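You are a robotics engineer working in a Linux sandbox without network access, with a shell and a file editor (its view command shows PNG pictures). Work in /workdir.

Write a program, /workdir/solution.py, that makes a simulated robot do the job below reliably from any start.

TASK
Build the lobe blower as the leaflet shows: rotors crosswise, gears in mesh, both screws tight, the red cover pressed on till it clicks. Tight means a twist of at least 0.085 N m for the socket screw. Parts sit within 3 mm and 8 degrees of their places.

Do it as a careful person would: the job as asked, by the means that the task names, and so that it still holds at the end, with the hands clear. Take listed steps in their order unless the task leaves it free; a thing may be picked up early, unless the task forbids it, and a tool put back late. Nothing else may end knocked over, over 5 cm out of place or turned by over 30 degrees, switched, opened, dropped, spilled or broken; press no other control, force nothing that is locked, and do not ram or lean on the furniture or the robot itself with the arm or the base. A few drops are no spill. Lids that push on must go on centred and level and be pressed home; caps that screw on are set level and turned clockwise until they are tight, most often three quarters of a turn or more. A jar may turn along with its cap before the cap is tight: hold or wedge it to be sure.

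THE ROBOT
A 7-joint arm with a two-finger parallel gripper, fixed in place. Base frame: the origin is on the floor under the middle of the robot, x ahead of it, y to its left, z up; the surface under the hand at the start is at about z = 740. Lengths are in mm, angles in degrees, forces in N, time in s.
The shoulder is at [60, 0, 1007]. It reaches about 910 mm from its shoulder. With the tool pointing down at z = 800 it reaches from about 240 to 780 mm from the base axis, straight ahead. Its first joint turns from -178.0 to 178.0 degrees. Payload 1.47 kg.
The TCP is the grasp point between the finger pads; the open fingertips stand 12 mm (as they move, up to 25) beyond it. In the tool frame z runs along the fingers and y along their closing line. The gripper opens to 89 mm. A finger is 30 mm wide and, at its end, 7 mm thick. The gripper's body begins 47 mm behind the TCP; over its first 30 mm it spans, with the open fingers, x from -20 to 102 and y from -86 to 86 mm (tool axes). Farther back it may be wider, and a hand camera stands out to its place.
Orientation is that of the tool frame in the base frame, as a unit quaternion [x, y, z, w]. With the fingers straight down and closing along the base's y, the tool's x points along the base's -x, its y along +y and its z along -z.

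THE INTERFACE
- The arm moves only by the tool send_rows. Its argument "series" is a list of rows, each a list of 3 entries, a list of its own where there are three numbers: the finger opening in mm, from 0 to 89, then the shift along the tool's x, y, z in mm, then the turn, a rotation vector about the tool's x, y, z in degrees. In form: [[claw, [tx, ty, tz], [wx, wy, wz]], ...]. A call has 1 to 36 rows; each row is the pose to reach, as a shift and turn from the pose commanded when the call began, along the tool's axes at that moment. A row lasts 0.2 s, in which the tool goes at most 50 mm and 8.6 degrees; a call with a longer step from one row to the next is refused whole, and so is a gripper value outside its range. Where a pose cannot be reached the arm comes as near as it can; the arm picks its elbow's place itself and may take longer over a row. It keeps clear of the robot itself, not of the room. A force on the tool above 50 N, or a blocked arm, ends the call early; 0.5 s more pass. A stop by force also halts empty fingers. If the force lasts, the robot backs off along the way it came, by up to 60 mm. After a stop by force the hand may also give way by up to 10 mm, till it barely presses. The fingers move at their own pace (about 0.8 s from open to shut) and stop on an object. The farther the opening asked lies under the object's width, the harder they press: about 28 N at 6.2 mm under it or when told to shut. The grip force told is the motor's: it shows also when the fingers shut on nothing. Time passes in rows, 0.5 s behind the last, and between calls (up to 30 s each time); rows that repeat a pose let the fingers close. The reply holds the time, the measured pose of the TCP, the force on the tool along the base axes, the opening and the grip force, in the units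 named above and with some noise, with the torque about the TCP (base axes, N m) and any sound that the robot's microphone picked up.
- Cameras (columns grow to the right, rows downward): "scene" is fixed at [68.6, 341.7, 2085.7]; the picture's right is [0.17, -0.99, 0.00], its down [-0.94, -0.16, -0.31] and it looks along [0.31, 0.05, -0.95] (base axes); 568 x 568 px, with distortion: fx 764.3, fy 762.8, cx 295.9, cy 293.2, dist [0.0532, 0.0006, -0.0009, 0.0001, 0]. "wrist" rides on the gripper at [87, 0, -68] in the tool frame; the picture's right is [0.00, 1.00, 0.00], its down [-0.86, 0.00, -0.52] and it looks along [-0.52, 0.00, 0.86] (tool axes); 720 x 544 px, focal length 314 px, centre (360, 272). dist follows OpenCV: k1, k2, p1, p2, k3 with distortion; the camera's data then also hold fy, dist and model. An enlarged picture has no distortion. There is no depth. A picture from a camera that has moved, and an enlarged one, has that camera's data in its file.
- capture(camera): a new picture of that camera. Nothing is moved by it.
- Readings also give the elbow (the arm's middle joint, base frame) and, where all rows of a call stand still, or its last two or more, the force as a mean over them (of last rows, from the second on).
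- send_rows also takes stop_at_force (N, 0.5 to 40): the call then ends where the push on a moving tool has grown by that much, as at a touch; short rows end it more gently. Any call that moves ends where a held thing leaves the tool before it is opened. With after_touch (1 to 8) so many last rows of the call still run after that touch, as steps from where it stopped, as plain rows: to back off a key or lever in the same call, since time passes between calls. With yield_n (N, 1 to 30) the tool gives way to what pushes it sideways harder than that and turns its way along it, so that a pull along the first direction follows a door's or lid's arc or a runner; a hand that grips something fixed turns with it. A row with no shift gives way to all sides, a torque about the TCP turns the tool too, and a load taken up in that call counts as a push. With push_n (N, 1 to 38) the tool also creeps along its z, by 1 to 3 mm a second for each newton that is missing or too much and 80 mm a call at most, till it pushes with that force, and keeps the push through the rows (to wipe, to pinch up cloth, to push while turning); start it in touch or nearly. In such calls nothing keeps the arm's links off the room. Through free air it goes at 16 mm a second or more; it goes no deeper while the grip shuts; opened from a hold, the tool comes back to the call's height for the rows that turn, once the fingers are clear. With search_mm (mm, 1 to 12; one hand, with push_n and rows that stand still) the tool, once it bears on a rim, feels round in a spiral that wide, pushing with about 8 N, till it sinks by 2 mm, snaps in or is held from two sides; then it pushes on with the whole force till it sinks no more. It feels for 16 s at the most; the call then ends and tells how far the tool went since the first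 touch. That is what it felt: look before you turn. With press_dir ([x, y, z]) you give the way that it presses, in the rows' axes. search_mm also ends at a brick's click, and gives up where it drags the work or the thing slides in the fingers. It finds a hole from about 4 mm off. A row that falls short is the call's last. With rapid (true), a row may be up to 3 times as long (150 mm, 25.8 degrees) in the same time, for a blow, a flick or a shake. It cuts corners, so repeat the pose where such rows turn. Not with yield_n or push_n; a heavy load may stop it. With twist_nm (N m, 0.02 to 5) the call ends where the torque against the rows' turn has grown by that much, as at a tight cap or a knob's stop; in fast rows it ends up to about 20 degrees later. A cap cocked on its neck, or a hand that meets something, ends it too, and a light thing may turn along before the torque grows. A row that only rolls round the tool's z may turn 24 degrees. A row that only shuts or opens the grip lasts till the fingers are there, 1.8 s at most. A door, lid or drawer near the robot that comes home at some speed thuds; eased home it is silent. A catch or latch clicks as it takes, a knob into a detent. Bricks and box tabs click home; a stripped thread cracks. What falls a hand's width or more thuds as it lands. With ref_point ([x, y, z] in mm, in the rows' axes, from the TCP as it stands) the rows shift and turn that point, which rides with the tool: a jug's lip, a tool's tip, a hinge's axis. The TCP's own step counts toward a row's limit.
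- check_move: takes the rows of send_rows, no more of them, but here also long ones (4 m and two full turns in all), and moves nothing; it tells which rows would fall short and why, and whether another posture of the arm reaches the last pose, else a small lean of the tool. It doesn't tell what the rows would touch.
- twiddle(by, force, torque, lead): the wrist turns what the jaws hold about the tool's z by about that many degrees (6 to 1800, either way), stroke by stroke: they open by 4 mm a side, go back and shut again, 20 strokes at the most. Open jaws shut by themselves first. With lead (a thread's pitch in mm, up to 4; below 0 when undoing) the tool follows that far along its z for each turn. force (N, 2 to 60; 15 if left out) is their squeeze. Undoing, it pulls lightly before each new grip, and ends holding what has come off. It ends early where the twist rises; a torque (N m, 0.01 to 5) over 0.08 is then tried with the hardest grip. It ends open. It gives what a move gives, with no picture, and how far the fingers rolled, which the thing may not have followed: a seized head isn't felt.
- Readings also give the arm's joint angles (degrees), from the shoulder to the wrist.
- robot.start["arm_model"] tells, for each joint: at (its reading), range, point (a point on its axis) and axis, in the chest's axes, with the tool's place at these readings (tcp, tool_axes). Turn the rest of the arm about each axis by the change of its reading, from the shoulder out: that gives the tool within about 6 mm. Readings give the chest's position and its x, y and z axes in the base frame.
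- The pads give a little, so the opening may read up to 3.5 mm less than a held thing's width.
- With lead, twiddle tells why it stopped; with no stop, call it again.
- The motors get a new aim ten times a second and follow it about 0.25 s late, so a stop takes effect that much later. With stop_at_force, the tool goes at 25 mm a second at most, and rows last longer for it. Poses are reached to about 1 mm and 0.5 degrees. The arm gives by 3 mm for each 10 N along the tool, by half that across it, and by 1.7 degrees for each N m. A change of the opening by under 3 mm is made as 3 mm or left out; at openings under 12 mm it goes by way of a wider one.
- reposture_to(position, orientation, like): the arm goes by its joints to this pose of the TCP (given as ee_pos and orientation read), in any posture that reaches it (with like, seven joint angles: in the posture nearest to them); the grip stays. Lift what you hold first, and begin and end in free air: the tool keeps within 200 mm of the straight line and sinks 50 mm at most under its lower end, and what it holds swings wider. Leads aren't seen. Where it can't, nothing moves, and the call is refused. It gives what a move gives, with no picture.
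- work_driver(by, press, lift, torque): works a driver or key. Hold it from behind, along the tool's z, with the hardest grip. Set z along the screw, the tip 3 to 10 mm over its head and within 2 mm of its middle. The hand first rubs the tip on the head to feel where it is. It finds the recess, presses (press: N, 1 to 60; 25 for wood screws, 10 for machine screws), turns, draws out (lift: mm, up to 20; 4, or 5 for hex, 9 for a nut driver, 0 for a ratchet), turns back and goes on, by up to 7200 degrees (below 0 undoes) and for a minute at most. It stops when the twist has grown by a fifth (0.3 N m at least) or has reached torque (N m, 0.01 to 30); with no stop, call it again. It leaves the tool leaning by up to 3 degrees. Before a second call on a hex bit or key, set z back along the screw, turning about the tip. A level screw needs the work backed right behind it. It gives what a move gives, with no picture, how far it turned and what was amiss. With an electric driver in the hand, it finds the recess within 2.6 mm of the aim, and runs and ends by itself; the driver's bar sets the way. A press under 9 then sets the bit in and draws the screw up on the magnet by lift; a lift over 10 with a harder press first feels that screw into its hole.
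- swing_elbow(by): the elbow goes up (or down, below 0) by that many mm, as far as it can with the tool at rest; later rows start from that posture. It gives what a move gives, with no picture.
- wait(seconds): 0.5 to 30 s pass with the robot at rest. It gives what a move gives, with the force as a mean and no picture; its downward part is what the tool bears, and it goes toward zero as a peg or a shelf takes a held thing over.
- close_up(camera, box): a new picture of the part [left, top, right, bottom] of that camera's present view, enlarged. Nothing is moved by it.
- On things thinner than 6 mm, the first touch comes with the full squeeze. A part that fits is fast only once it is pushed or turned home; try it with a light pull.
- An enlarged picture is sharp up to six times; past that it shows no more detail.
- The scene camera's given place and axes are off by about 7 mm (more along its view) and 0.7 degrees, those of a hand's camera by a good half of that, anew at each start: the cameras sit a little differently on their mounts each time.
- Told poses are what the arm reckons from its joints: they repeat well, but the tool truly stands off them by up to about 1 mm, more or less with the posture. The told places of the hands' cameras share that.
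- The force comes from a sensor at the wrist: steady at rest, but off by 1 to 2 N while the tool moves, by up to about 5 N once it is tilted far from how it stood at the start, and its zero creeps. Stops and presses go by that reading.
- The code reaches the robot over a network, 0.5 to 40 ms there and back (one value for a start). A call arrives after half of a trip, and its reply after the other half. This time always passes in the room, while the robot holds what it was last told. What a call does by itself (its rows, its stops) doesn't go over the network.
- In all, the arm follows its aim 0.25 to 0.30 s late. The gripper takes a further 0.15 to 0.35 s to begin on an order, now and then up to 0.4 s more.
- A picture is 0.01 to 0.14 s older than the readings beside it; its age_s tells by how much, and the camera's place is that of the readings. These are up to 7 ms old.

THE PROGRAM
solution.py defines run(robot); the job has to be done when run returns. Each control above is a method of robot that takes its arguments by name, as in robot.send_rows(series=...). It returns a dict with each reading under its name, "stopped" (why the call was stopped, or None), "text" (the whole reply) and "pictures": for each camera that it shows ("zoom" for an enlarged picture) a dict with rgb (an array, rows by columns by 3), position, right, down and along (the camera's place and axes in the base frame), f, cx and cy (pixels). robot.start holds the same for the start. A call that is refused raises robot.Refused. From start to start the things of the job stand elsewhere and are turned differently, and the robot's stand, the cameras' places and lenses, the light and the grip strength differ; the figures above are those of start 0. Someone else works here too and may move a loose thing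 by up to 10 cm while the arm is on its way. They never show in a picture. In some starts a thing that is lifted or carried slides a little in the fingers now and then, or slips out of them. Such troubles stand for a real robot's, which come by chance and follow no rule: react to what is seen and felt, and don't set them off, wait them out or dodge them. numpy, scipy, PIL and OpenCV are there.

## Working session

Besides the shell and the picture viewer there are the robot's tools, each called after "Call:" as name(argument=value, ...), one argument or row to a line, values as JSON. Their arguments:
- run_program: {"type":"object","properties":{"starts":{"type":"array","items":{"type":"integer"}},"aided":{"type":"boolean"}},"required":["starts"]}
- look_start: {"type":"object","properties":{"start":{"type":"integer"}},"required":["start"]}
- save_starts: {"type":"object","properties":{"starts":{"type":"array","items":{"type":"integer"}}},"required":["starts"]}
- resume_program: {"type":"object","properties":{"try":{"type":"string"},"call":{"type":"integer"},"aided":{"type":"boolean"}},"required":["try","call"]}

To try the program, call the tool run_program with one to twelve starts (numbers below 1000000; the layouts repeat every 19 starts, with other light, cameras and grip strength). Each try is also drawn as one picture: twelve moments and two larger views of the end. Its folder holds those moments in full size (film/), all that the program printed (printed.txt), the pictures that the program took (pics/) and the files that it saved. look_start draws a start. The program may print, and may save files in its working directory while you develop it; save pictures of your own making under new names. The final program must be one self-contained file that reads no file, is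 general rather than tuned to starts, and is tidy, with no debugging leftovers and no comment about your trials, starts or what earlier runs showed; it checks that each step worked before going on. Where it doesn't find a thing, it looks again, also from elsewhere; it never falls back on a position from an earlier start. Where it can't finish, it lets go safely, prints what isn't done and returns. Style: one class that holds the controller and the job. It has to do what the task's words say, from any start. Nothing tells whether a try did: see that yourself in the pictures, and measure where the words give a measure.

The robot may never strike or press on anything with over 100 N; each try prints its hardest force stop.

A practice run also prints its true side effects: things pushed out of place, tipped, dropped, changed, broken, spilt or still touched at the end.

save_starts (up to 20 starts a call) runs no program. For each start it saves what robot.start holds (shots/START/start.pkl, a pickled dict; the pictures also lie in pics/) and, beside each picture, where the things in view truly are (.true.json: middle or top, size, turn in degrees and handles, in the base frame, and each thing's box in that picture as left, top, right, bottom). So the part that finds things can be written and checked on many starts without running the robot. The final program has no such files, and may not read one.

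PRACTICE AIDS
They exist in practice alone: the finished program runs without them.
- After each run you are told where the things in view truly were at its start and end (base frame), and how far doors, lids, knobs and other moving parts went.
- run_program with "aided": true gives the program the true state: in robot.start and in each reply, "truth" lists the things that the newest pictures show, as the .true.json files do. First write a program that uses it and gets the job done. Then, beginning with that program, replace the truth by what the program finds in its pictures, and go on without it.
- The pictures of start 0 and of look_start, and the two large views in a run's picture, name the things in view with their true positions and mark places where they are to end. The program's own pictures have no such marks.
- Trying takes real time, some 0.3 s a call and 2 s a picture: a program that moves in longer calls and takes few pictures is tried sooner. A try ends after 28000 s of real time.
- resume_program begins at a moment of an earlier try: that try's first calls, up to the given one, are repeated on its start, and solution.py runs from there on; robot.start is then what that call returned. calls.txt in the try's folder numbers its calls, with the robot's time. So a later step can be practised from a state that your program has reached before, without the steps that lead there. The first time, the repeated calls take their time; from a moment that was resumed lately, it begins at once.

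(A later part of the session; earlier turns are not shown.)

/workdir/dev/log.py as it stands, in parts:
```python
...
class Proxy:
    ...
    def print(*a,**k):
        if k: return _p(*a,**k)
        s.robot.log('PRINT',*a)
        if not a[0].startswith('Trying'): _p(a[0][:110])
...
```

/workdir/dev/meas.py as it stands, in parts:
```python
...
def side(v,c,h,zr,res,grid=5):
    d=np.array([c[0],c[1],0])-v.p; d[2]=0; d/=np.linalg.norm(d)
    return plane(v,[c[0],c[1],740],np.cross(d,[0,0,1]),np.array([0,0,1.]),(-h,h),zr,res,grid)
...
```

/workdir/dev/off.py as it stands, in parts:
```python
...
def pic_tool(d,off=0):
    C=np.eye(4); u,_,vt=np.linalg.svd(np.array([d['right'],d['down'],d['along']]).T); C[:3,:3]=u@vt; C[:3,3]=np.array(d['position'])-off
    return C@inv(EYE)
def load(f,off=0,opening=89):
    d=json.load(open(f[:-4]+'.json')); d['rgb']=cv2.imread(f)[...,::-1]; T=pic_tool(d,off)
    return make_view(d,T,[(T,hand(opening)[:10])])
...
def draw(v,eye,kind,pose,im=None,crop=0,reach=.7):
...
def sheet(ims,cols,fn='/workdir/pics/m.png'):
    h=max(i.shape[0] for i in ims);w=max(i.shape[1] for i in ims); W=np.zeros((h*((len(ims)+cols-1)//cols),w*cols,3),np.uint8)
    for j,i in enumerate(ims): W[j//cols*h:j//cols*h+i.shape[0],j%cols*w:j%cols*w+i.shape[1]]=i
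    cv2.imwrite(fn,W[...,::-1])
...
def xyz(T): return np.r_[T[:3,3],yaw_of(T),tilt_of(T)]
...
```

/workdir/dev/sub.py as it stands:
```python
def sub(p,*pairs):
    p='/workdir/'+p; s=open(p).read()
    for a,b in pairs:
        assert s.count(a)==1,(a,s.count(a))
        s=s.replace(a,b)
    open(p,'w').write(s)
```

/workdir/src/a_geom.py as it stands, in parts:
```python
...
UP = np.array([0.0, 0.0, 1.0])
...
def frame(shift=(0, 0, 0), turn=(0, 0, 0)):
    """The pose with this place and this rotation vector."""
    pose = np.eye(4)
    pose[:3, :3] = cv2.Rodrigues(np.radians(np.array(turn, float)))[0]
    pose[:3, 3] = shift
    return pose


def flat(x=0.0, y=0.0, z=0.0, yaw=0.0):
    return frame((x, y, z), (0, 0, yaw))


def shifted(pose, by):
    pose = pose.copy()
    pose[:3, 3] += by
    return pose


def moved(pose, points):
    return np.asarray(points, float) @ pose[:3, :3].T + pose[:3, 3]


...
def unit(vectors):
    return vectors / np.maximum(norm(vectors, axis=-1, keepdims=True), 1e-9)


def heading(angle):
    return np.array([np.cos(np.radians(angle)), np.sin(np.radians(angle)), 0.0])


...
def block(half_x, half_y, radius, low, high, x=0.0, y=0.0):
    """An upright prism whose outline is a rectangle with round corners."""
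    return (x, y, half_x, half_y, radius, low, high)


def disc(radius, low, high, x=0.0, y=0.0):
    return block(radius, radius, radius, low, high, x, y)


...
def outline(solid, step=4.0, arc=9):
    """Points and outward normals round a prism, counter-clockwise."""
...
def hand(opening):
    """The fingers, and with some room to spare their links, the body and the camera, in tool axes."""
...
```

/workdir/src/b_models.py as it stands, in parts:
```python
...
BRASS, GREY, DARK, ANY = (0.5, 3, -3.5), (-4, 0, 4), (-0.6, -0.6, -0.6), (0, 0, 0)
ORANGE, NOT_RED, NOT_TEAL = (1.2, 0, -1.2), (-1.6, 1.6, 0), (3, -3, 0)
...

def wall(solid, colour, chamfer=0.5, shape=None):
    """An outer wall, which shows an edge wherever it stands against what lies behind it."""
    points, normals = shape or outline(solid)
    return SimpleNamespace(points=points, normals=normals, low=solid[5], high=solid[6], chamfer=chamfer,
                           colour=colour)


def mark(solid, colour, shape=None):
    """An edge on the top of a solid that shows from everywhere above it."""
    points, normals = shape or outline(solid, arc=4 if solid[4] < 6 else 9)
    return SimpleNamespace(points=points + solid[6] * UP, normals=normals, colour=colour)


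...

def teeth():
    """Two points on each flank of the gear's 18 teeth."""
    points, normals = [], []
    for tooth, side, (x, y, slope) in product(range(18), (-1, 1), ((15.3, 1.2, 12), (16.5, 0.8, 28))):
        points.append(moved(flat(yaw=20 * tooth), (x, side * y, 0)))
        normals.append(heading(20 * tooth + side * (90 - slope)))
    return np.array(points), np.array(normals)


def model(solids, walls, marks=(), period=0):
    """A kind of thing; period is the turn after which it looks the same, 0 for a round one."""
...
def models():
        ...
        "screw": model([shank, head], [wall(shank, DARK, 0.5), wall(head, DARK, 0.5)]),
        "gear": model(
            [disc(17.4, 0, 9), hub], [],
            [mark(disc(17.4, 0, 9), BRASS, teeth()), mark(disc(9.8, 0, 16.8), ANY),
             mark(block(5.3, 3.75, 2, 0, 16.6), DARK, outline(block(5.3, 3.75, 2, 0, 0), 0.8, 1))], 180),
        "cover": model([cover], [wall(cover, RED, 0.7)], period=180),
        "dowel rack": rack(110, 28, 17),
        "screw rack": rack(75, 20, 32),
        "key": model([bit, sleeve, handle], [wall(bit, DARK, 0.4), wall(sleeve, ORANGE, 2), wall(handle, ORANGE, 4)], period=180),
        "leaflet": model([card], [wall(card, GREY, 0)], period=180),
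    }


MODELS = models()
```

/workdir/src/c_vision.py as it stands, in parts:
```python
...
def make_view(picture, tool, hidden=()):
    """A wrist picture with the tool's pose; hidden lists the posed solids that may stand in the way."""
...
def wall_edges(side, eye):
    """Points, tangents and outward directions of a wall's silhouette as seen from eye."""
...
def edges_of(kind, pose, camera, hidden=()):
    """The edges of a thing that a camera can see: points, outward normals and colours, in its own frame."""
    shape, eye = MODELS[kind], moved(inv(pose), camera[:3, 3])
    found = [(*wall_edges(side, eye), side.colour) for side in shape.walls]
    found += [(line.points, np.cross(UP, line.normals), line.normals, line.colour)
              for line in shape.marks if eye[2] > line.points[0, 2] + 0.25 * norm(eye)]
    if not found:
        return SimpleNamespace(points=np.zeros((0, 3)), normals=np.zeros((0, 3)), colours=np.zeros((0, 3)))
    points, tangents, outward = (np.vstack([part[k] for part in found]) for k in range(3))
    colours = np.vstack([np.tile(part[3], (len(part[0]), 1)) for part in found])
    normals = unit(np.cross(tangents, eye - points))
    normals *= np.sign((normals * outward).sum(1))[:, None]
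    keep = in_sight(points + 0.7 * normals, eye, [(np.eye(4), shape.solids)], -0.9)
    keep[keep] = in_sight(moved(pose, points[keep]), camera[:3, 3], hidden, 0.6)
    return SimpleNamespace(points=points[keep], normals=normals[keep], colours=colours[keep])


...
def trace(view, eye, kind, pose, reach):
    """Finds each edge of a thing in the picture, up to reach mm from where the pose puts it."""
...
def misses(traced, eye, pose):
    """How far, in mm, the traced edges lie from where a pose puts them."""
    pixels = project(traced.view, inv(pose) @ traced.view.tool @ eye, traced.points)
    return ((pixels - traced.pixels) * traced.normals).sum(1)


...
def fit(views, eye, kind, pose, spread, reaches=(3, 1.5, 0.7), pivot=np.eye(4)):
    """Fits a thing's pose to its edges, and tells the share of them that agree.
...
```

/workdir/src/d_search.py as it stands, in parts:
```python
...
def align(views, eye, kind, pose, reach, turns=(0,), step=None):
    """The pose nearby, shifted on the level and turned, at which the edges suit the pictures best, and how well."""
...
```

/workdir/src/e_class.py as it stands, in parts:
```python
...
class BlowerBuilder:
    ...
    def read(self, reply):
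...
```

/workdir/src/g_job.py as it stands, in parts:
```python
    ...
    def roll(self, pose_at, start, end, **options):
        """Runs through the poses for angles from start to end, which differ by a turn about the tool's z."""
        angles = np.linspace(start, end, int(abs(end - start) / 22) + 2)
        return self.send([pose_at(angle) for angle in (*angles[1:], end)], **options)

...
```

```bash
cd /workdir; for f in $(grep -l "passed its limit" runs/022_*/log.txt); do echo $f; grep -B7 -A3 "passed its limit" $f | sed -e 's/  */ /g' | cut -c1-150; done; grep -A8 "press_home bearing" runs/022_start4/log.txt | sed -e 's/  */ /g' | cut -c1-120 | head -4;  grep -h -B3 "press_home bearing" runs/022_start{4,7,8}/log.txt | grep press\  | sed -e 's/  */ /g' | cut -c1-120 | head -14
```

```text
runs/022_start14/log.txt
 44 67.7 choose_grasp bearing (67, 38) lean 0.0 fits True r 407 
 46 95.5 spot bearing True pic 18 [1.0, 0.98, 0.91] [370.66 263.3 740.19 -0. 0. ] TRUE d=[-0.7 -0.3 -0.7] dyaw=0.0 tilt=0/0.0 z=[ 0. 15.] 
 54 108.1 measure_grip True pic 19 [0.95] [-0.1 0.1 0. ] [ 0.1 -0.3 -0. ] op 22.0 TRUE d=[-0.9 -0.5 0.4] dyaw=0.0 tilt=0/0.0 z=[105. 120.] 
 57 111.9 spot base True pic 20 [1.0] [ 514.73 217.03 740.42 -137.1 0.01] TRUE d=[-0.7 -0. -0.9] dyaw=0.1 tilt=0/0.0 z=[ 0. 25.] 
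 58 111.9 measure_grip True pic 21 [0.88] [-0. 0. 0.] [ 0. -0.1 -0. ] op 22.0 TRUE d=[-0.4 -0.1 -0.2] dyaw=0.0 tilt=1/0.5 z=[112. 127.] 
 72 129.7 press z 21.6 short -0.9 F [0.9 0.5 6.7]/13 op 22.0 
 76 134.3 press z 18.3 short 0.1 F [-1.5 -0.8 16.9]/15 op 22.0 
 77 135.2 STOP send_rows stopped in row 2: the force on the tool passed its limit at 50 N (the readings are from after the stop); the c F [1.8, 0.3, -
 81 140.5 > press_home bearing
 101 165.2 press z 25.1 short -0.4 F [ 0.5 -0.7 15.1]/44 op 0.0 
 104 168.6 press z 25.1 short 2.6 F [-1.1 -0.8 22.5]/21 op 0.0 
runs/022_start2/log.txt
 44 63.4 choose_grasp bearing (16, 38) lean 0.0 fits True r 485 
 47 92.1 spot bearing True pic 17 [1.0, 1.0, 0.88] [364.67 377.54 740.11 0. 0. ] TRUE d=[ 0.3 -0.5 -0.6] dyaw=0.0 tilt=0/0.0 z=[ 0. 15.] 
 57 106.9 measure_grip True pic 18 [0.89] [-0.2 -0.2 0. ] [0. 0. 0.] op 21.6 TRUE d=[-0.2 -0.7 -0.3] dyaw=0.0 tilt=0/0.0 z=[106. 121.] 
 60 110.0 spot base True pic 19 [1.0] [ 448.87 283.2 740.18 -108.12 0.01] TRUE d=[ 0.1 -0.2 -0.7] dyaw=0.1 tilt=0/0.0 z=[ 0. 25.] 
 61 110.0 measure_grip True pic 20 [0.87] [ 0. -0.1 0. ] [0. 0.1 0. ] op 21.6 TRUE d=[-0.5 -0.4 0.1] dyaw=0.0 tilt=0/0.2 z=[113. 128.] 
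 71 124.3 press z 22.0 short -0.5 F [ 0.3 -0.1 6.3]/13 op 21.6 
 76 130.1 press z 18.3 short 0.3 F [3.2 2.9 0.3]/15 op 21.6 
 77 131.0 STOP send_rows stopped in row 2: the force on the tool passed its limit at 50 N (the readings are from after the stop); the c F [0.5, 0.6, 0
 81 136.5 > press_home bearing
 106 166.7 press z 25.2 short -0.3 F [-0.2 -0.1 16.1]/44 op 0.0 
 109 170.2 press z 25.2 short 2.7 F [-3.3 -2.4 25.8]/22 op 0.0 
runs/022_start3/log.txt
 103 174.8 > install bearing
 103 174.8 choose_grasp bearing (13, 38) lean 0.0 fits True r 369 
 105 179.4 spot bearing True pic 22 [0.85] [227.94 328.11 740.03 0. 0. ] TRUE d=[-0.9 -0.1 -0.5] dyaw=0.0 tilt=0/0.0 z=[ 0. 15.] 
 113 192.2 measure_grip True pic 23 [0.93] [-0.6 -0.3 0. ] [-0.1 -0.6 0. ] op 21.6 TRUE d=[ 0.1 0. -0.4] dyaw=0.0 tilt=0/0.3 z=[105. 120.] 
 115 195.1 spot base True pic 24 [1.0] [503.86 224.28 739.99 133.83 0.01] TRUE d=[ 0.1 -0.3 -0.5] dyaw=0.2 tilt=0/0.0 z=[ 0. 25.] 
 116 195.1 measure_grip True pic 25 [0.86] [-0.1 -0. 0. ] [-0.1 -0.2 0. ] op 21.6 TRUE d=[ 0. 0.5 -0.2] dyaw=0.0 tilt=1/0.4 z=[114. 129.] 
 129 212.6 press z 22.4 short -0.1 F [0.4 0.7 6.1]/13 op 21.6 
 134 218.8 STOP send_rows stopped in row 3: the force on the tool passed its limit at 50 N (the readings are from after the stop); the c F [0.9, -0.2,
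 134 218.8 press z 17.6 short -0.3 F [1. 0.5 0.9]/15 op 21.6 
 139 225.3 > press_home bearing
 162 253.9 press z 25.8 short 0.3 F [ 0.5 -0.3 13.9]/44 op 0.0 
 84 150.8 > press_home bearing
 107 178.4 press z 25.7 short 0.2 F [ 0.7 0.1 23. ]/44 op 0.0 
 110 181.8 press z 25.3 short 2.8 F [-0.8 -0.8 30.2]/29 op 0.0 
 114 186.9 > install bearing
 76 141.1 press z 22.8 short 0.3 F [-0.6 -0.7 9.6]/13 op 21.6 
 79 144.5 press z 21.2 short 3.3 F [-1.2 0.5 16.9]/15 op 21.6 
 142 227.2 press z 21.4 short -1.1 F [ 0.8 -0.7 11.5]/13 op 21.9 
 144 229.5 press z 21.4 short 3.7 F [-0.7 0.5 17.2]/15 op 21.9 
 886 1256.2 press z 100.0 short -0.5 F [-0.2 -0.2 -0.3]/6 op 21.6 
 891 1262.3 press z 82.3 short -0.2 F [-0.3 -0.1 0.1]/6 op 21.6 
 896 1268.0 press z 77.4 short 2.0 F [-3.8 -0.1 12.2]/12 op 21.6 
 954 1339.3 press z 100.0 short -0.5 F [-0.4 -0.2 0. ]/6 op 21.9 
 959 1345.4 press z 82.1 short -0.4 F [ 0. 0. -0.3]/6 op 21.9 
 964 1351.0 press z 79.1 short 3.6 F [-3. 0. 14.7]/12 op 21.9 
 67 121.5 press z 22.3 short -0.2 F [-0.4 -0.2 10.1]/13 op 22.0 
 69 123.8 press z 21.3 short 3.3 F [-0.6 -0.4 15.4]/15 op 22.0 
 137 213.5 press z 21.4 short -1.1 F [-0.1 -0.7 10.1]/13 op 21.6 
 139 215.9 press z 21.1 short 3.1 F [-0.1 0.4 16. ]/15 op 21.6 
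```

```bash
cd /workdir; cp -r src src_022; python3 - <<'E'
exec(open('dev/sub.py').read())
sub('src/b_models.py',
('''def wall(solid, colour, chamfer=0.5, shape=None):
    """An outer wall, which shows an edge wherever it stands against what lies behind it."""
    points, normals = shape or outline(solid)
    return SimpleNamespace(points=points, normals=normals, low=solid[5], high=solid[6], chamfer=chamfer,
                           colour=colour)


def mark(solid, colour, shape=None):
    """An edge on the top of a solid that shows from everywhere above it."""
    points, normals = shape or outline(solid, arc=4 if solid[4] < 6 else 9)
    return SimpleNamespace(points=points + solid[6] * UP, normals=normals, colour=colour)
''','''def wall(solid, colour, chamfer=0.5, shape=None, pose=np.eye(4)):
    """An outer wall, which shows an edge wherever it stands against what lies behind it."""
    points, normals = shape or outline(solid)
    return SimpleNamespace(points=points, normals=normals, low=solid[5], high=solid[6], chamfer=chamfer,
                           colour=colour, pose=pose)


def mark(solid, colour, shape=None):
    """An edge on the top of a solid that shows from everywhere above it."""
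    points, normals = shape or outline(solid, arc=4 if solid[4] < 6 else 9)
    return SimpleNamespace(points=points + solid[6] * UP, normals=normals, colour=colour, pose=np.eye(4))


def underneath(marks):
    """The same marks on a part's foot."""
    return [SimpleNamespace(points=line.points * (1, -1, 0), normals=line.normals * (1, -1, 0), colour=line.colour,
                            pose=frame((0, 0, 0.4), (180, 0, 0))) for line in marks]
'''),
('''def teeth():''','''def octagon(width):
    """The outline of the key's handle."""
    normals = np.repeat([heading(angle) for angle in range(0, 360, 45)], 4, axis=0)
    return width * (normals / 2 + np.tile([-0.2, -0.07, 0.07, 0.2], 8)[:, None] * np.cross(UP, normals)), normals


def teeth():'''),
('''        "key": model([bit, sleeve, handle], [wall(bit, DARK, 0.4), wall(sleeve, ORANGE, 2), wall(handle, ORANGE, 4)], period=180),''',
'''        "key": model(
            [bit, sleeve, handle],
            [wall(bit, DARK, 0.4), wall(sleeve, ORANGE, 2),
             wall(disc(7, -36.5, 36.5), ORANGE, 3.5, octagon(14), frame((0, 0, 107), (0, 90, 0)))], period=180),'''))
sub('src/c_vision.py',
('''    found = [(*wall_edges(side, eye), side.colour) for side in shape.walls]
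    found += [(line.points, np.cross(UP, line.normals), line.normals, line.colour)
              for line in shape.marks if eye[2] > line.points[0, 2] + 0.25 * norm(eye)]
    if not found:
        return SimpleNamespace(points=np.zeros((0, 3)), normals=np.zeros((0, 3)), colours=np.zeros((0, 3)))
    points, tangents, outward = (np.vstack([part[k] for part in found]) for k in range(3))
    colours = np.vstack([np.tile(part[3], (len(part[0]), 1)) for part in found])
''','''    found = [(*wall_edges(side, moved(inv(side.pose), eye)), side) for side in shape.walls]
    found += [(line.points, np.cross(UP, line.normals), line.normals, line)
              for line in shape.marks if moved(inv(line.pose), eye)[2] > line.points[0, 2] + 0.25 * norm(eye)]
    if not found:
        return SimpleNamespace(points=np.zeros((0, 3)), normals=np.zeros((0, 3)), colours=np.zeros((0, 3)))
    points = np.vstack([moved(part[3].pose, part[0]) for part in found])
    tangents, outward = (np.vstack([part[k] @ part[3].pose[:3, :3].T for part in found]) for k in (1, 2))
    colours = np.vstack([np.tile(part[3].colour, (len(part[0]), 1)) for part in found])
'''))
E
cat >> dev/off.py <<'E'
def ctx(run):
    f=open(f'/workdir/runs/{run}/ctx.pkl','rb'); L=[]
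    try:
        while 1: L.append(pickle.load(f))
    except EOFError: pass
    return L
def picfile(run,k):
    L=[f for f in sorted(glob.glob(f'/workdir/runs/{run}/pics/*.png'),key=lambda f:int(f.split('/')[-1].split('_')[0])) if not f.split('/')[-1].startswith('000')]
    return L[k-1]
def view_of(run,c,k=None,hide=True):
    st=c['state'][0]; d=json.load(open(picfile(run,k or c['pic'])[:-4]+'.json')); d['rgb']=cv2.imread(picfile(run,k or c['pic']))[...,::-1]
    T=shifted(pic_tool(d),np.median(st['eye_offsets'],axis=0))
    return make_view(d,T,[(T,hand(round(min(c['opening']+1,89)))[:10])])
E
cat > dev/k1.py <<'E'
exec(open('dev/off.py').read())
S=[]
for run,k in (('022_start8',103),('022_start2',77),('022_start2',83),('022_start4',92),('022_start14',87),('022_start3',84)):
    c=[c for c in ctx(run) if c['pic']==k and c['name']!='find'][0]; st=c['state'][0]; v=view_of(run,c)
    p=v.tool@st['grip'] if c['name']=='measure_grip' else c['state'][1][0].pose
    if c['name']=='spot': p=align([v],st['eye'],'key',p,12,np.arange(-3,4)*2.,1.5)[1]
    S.append([v,st['eye'],p,c['name']])
def setm(h,L,ch,zc,rs,zs):
    bit, sleeve, handle = disc(2.7, 0, zs), disc(rs, zs, zc-7), block(L, 7, 4.1, zc-7, zc+7)
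    MODELS['key']=model([bit, sleeve, handle],[wall(bit, DARK, 0.4), wall(sleeve, ORANGE, .7), wall(disc(7, -L, L), ORANGE, ch, octagon(h), frame((0, 0, zc), (0, 90, 0)))], period=180)
def ev(P,show=0):
    setm(*P); out=[]; ims=[]
    for s in S:
        v,eye,p,n=s; piv=flat(z=100)
        p,a=fit([v],eye,'key',p,(4,4,4,4,4,4) if n=='spot' else (2,.3,2,.5,4,1),(3,1.5,.7,.7),piv); t=trace(v,eye,'key',p,.7)
        out.append(np.mean(np.minimum(abs(misses(t,eye,p)),.6)))
        if show: s[2]=p; ims.append(draw(v,eye,'key',p,crop=430)); print(n,round(a,2),xyz(p))
    if show: sheet(ims,3)
    return np.mean(out)
P=np.array([14,36.5,3.5,107,5.5,81.]); best=ev(P,1); print(best)
for it in range(2):
    for j,st in enumerate([.3,.5,.5,1,.25,1]):
        for sg in (1,-1):
            while 1:
                Q=P.copy(); Q[j]+=sg*st/(1+it); e=ev(Q)
                if e<best-1e-4: best,P=e,Q
                else: break
    print(P,best)
ev(P,1)
E
python3 dev/k1.py
```

```text
spot 0.69 [247.76 185.13 755.68 144.92  96.73]
spot 0.55 [746.81  72.66 743.33  45.46   5.33]
spot 0.57 [746.98  73.07 743.27  45.55   5.25]
measure_grip 0.93 [437.92 -43.31 859.36  50.91   0.24]
measure_grip 0.89 [499.7  169.71 861.21  72.94   0.56]
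measure_grip 0.87 [487.58 165.76 860.54  73.98   6.58]
0.22229050892664778
[ 14.   36.5   3.5 107.    5.5  81. ] 0.22229050892664778
[ 14.   36.5   3.5 107.    5.5  81. ] 0.22229050892664778
spot 0.7 [247.74 185.19 755.86 144.91  96.85]
spot 0.55 [748.28  70.25 743.76  45.24   6.88]
spot 0.55 [748.43  70.78 743.7   45.33   6.73]
measure_grip 0.93 [437.92 -43.31 859.37  50.91   0.24]
measure_grip 0.89 [499.7  169.72 861.22  72.94   0.56]
measure_grip 0.85 [487.29 164.24 860.28  74.02   7.37]
```

View /workdir/pics/m.png

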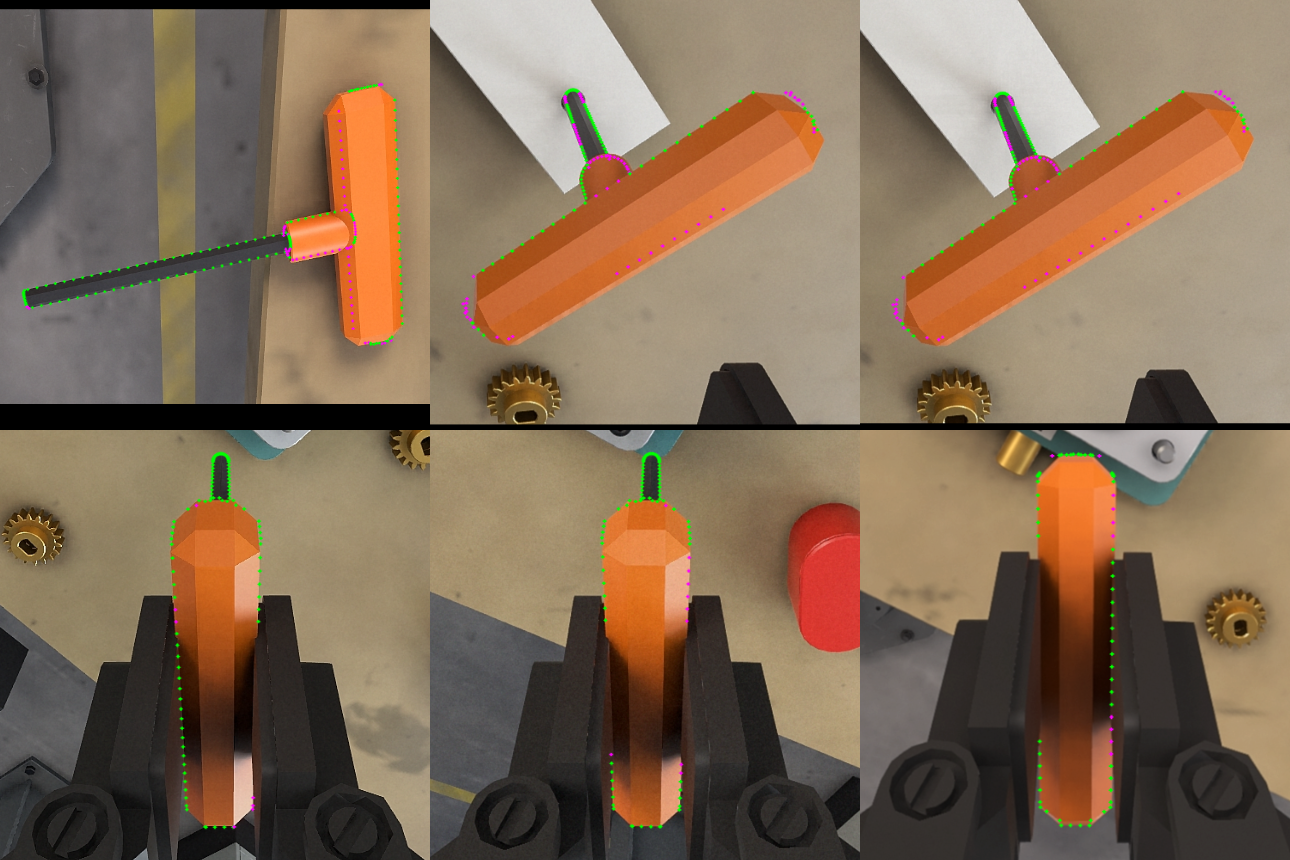

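```bash
cd /workdir; cat > dev/k1.py <<'E'
exec(open('dev/off.py').read())
S=[]
for run,k in (('022_start8',103),('022_start2',77),('022_start2',73),('022_start4',92),('022_start14',87),('022_start3',84)):
    c=[c for c in ctx(run) if c['pic']==k and c['name']!='find'][0]; st=c['state'][0]; v=view_of(run,c)
    p=v.tool@st['grip'] if c['name']=='measure_grip' else c['state'][1][0].pose
    if c['name']=='spot': p=align([v],st['eye'],'key',p,12,np.arange(-3,4)*2.,1.5)[1]
    S.append([v,st['eye'],p,c['name']])
def polygon(c):
    c=np.c_[c,np.zeros(len(c))]; e=np.roll(c,-1,0)-c
    return (c[:,None]+np.array([.02,.35,.65,.98])[:,None]*e[:,None]).reshape(-1,3), np.repeat(unit(np.cross(e,UP)),4,0)
def setm(hz,fy,fz,L,ch,zc,rs,zs):
    bit, sleeve, handle = disc(2.7, 0, zs), disc(rs, zs, zc-hz), block(L, 6, 4, zc-hz+1.5, zc+hz-1.5)
    half=np.array([(hz,-fy),(hz,fy),(fz,7),(-fz,7)])
    MODELS['key']=model([bit, sleeve, handle],[wall(bit, DARK, 0.4), wall(sleeve, ORANGE, .7), wall(disc(7, -L, L), ORANGE, ch, polygon(np.r_[half,-half]), frame((0, 0, zc), (0, 90, 0)))], period=180)
def ev(P,show=0):
    setm(*P); out=[]; ims=[]
    for s in S:
        v,eye,p,n=s; piv=flat(z=100)
        p,a=fit([v],eye,'key',p,(4,4,4,4,4,4) if n=='spot' else (2,.3,2,.5,4,1),(4,2,1,.7),piv); t=trace(v,eye,'key',p,1.5)
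        out.append(np.mean(np.minimum(abs(misses(t,eye,p)),1.)))
        if show: s[2]=p; ims.append(draw(v,eye,'key',p,crop=430)); print(n,round(a,2),xyz(p))
    if show: sheet(ims,3)
    return np.mean(out)
P=np.array([10,3,5,36,3.5,107,5.5,81.]); best=ev(P,1); print(best)
for it in range(4):
    for j,st in enumerate([1,.7,1,1,.7,2,.4,2]):
        for sg in (1,-1):
            while 1:
                Q=P.copy(); Q[j]+=sg*st/(1+it); e=ev(Q)
                if e<best-1e-4: best,P=e,Q
                else: break
    print(P,best); best=ev(P,it==3)
E
time python3 dev/k1.py
```

```text
spot 0.68 [246.58 189.77 769.37 144.36 106.83]
spot 0.63 [744.22  75.66 742.54  45.58   2.46]
spot 0.52 [752.65  63.54 740.92  45.04   9.08]
measure_grip 0.8 [436.96 -44.45 855.55  50.95   0.61]
measure_grip 0.69 [499.28 168.52 858.09  73.05   0.3 ]
measure_grip 0.66 [488.68 170.57 859.23  73.87   3.91]
0.327940006563825
[  9.    3.    5.   36.    4.2 103.    5.1  79. ] 0.25635057902165287
[  9.    3.    5.   36.    4.2 103.    5.1  79. ] 0.25635057902165287
[  9.     3.     5.    36.     4.2  103.     5.1   79.67] 0.2510434717701762
[  9.     2.83   5.    36.     4.2  103.     5.1   79.67] 0.2509250833833773
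spot 0.72 [247.37 186.92 760.62 144.72  97.64]
spot 0.67 [739.49  82.43 747.56  46.04   1.79]
spot 0.57 [748.06  61.38 745.58  45.     9.17]
measure_grip 0.94 [438.73 -42.39 862.38  51.07   1.  ]
measure_grip 0.88 [500.14 170.95 864.33  72.88   0.46]
measure_grip 0.7 [487.34 165.47 864.21  73.86   7.23]
real	0m22.556s
user	0m22.665s
sys	0m0.080s
```

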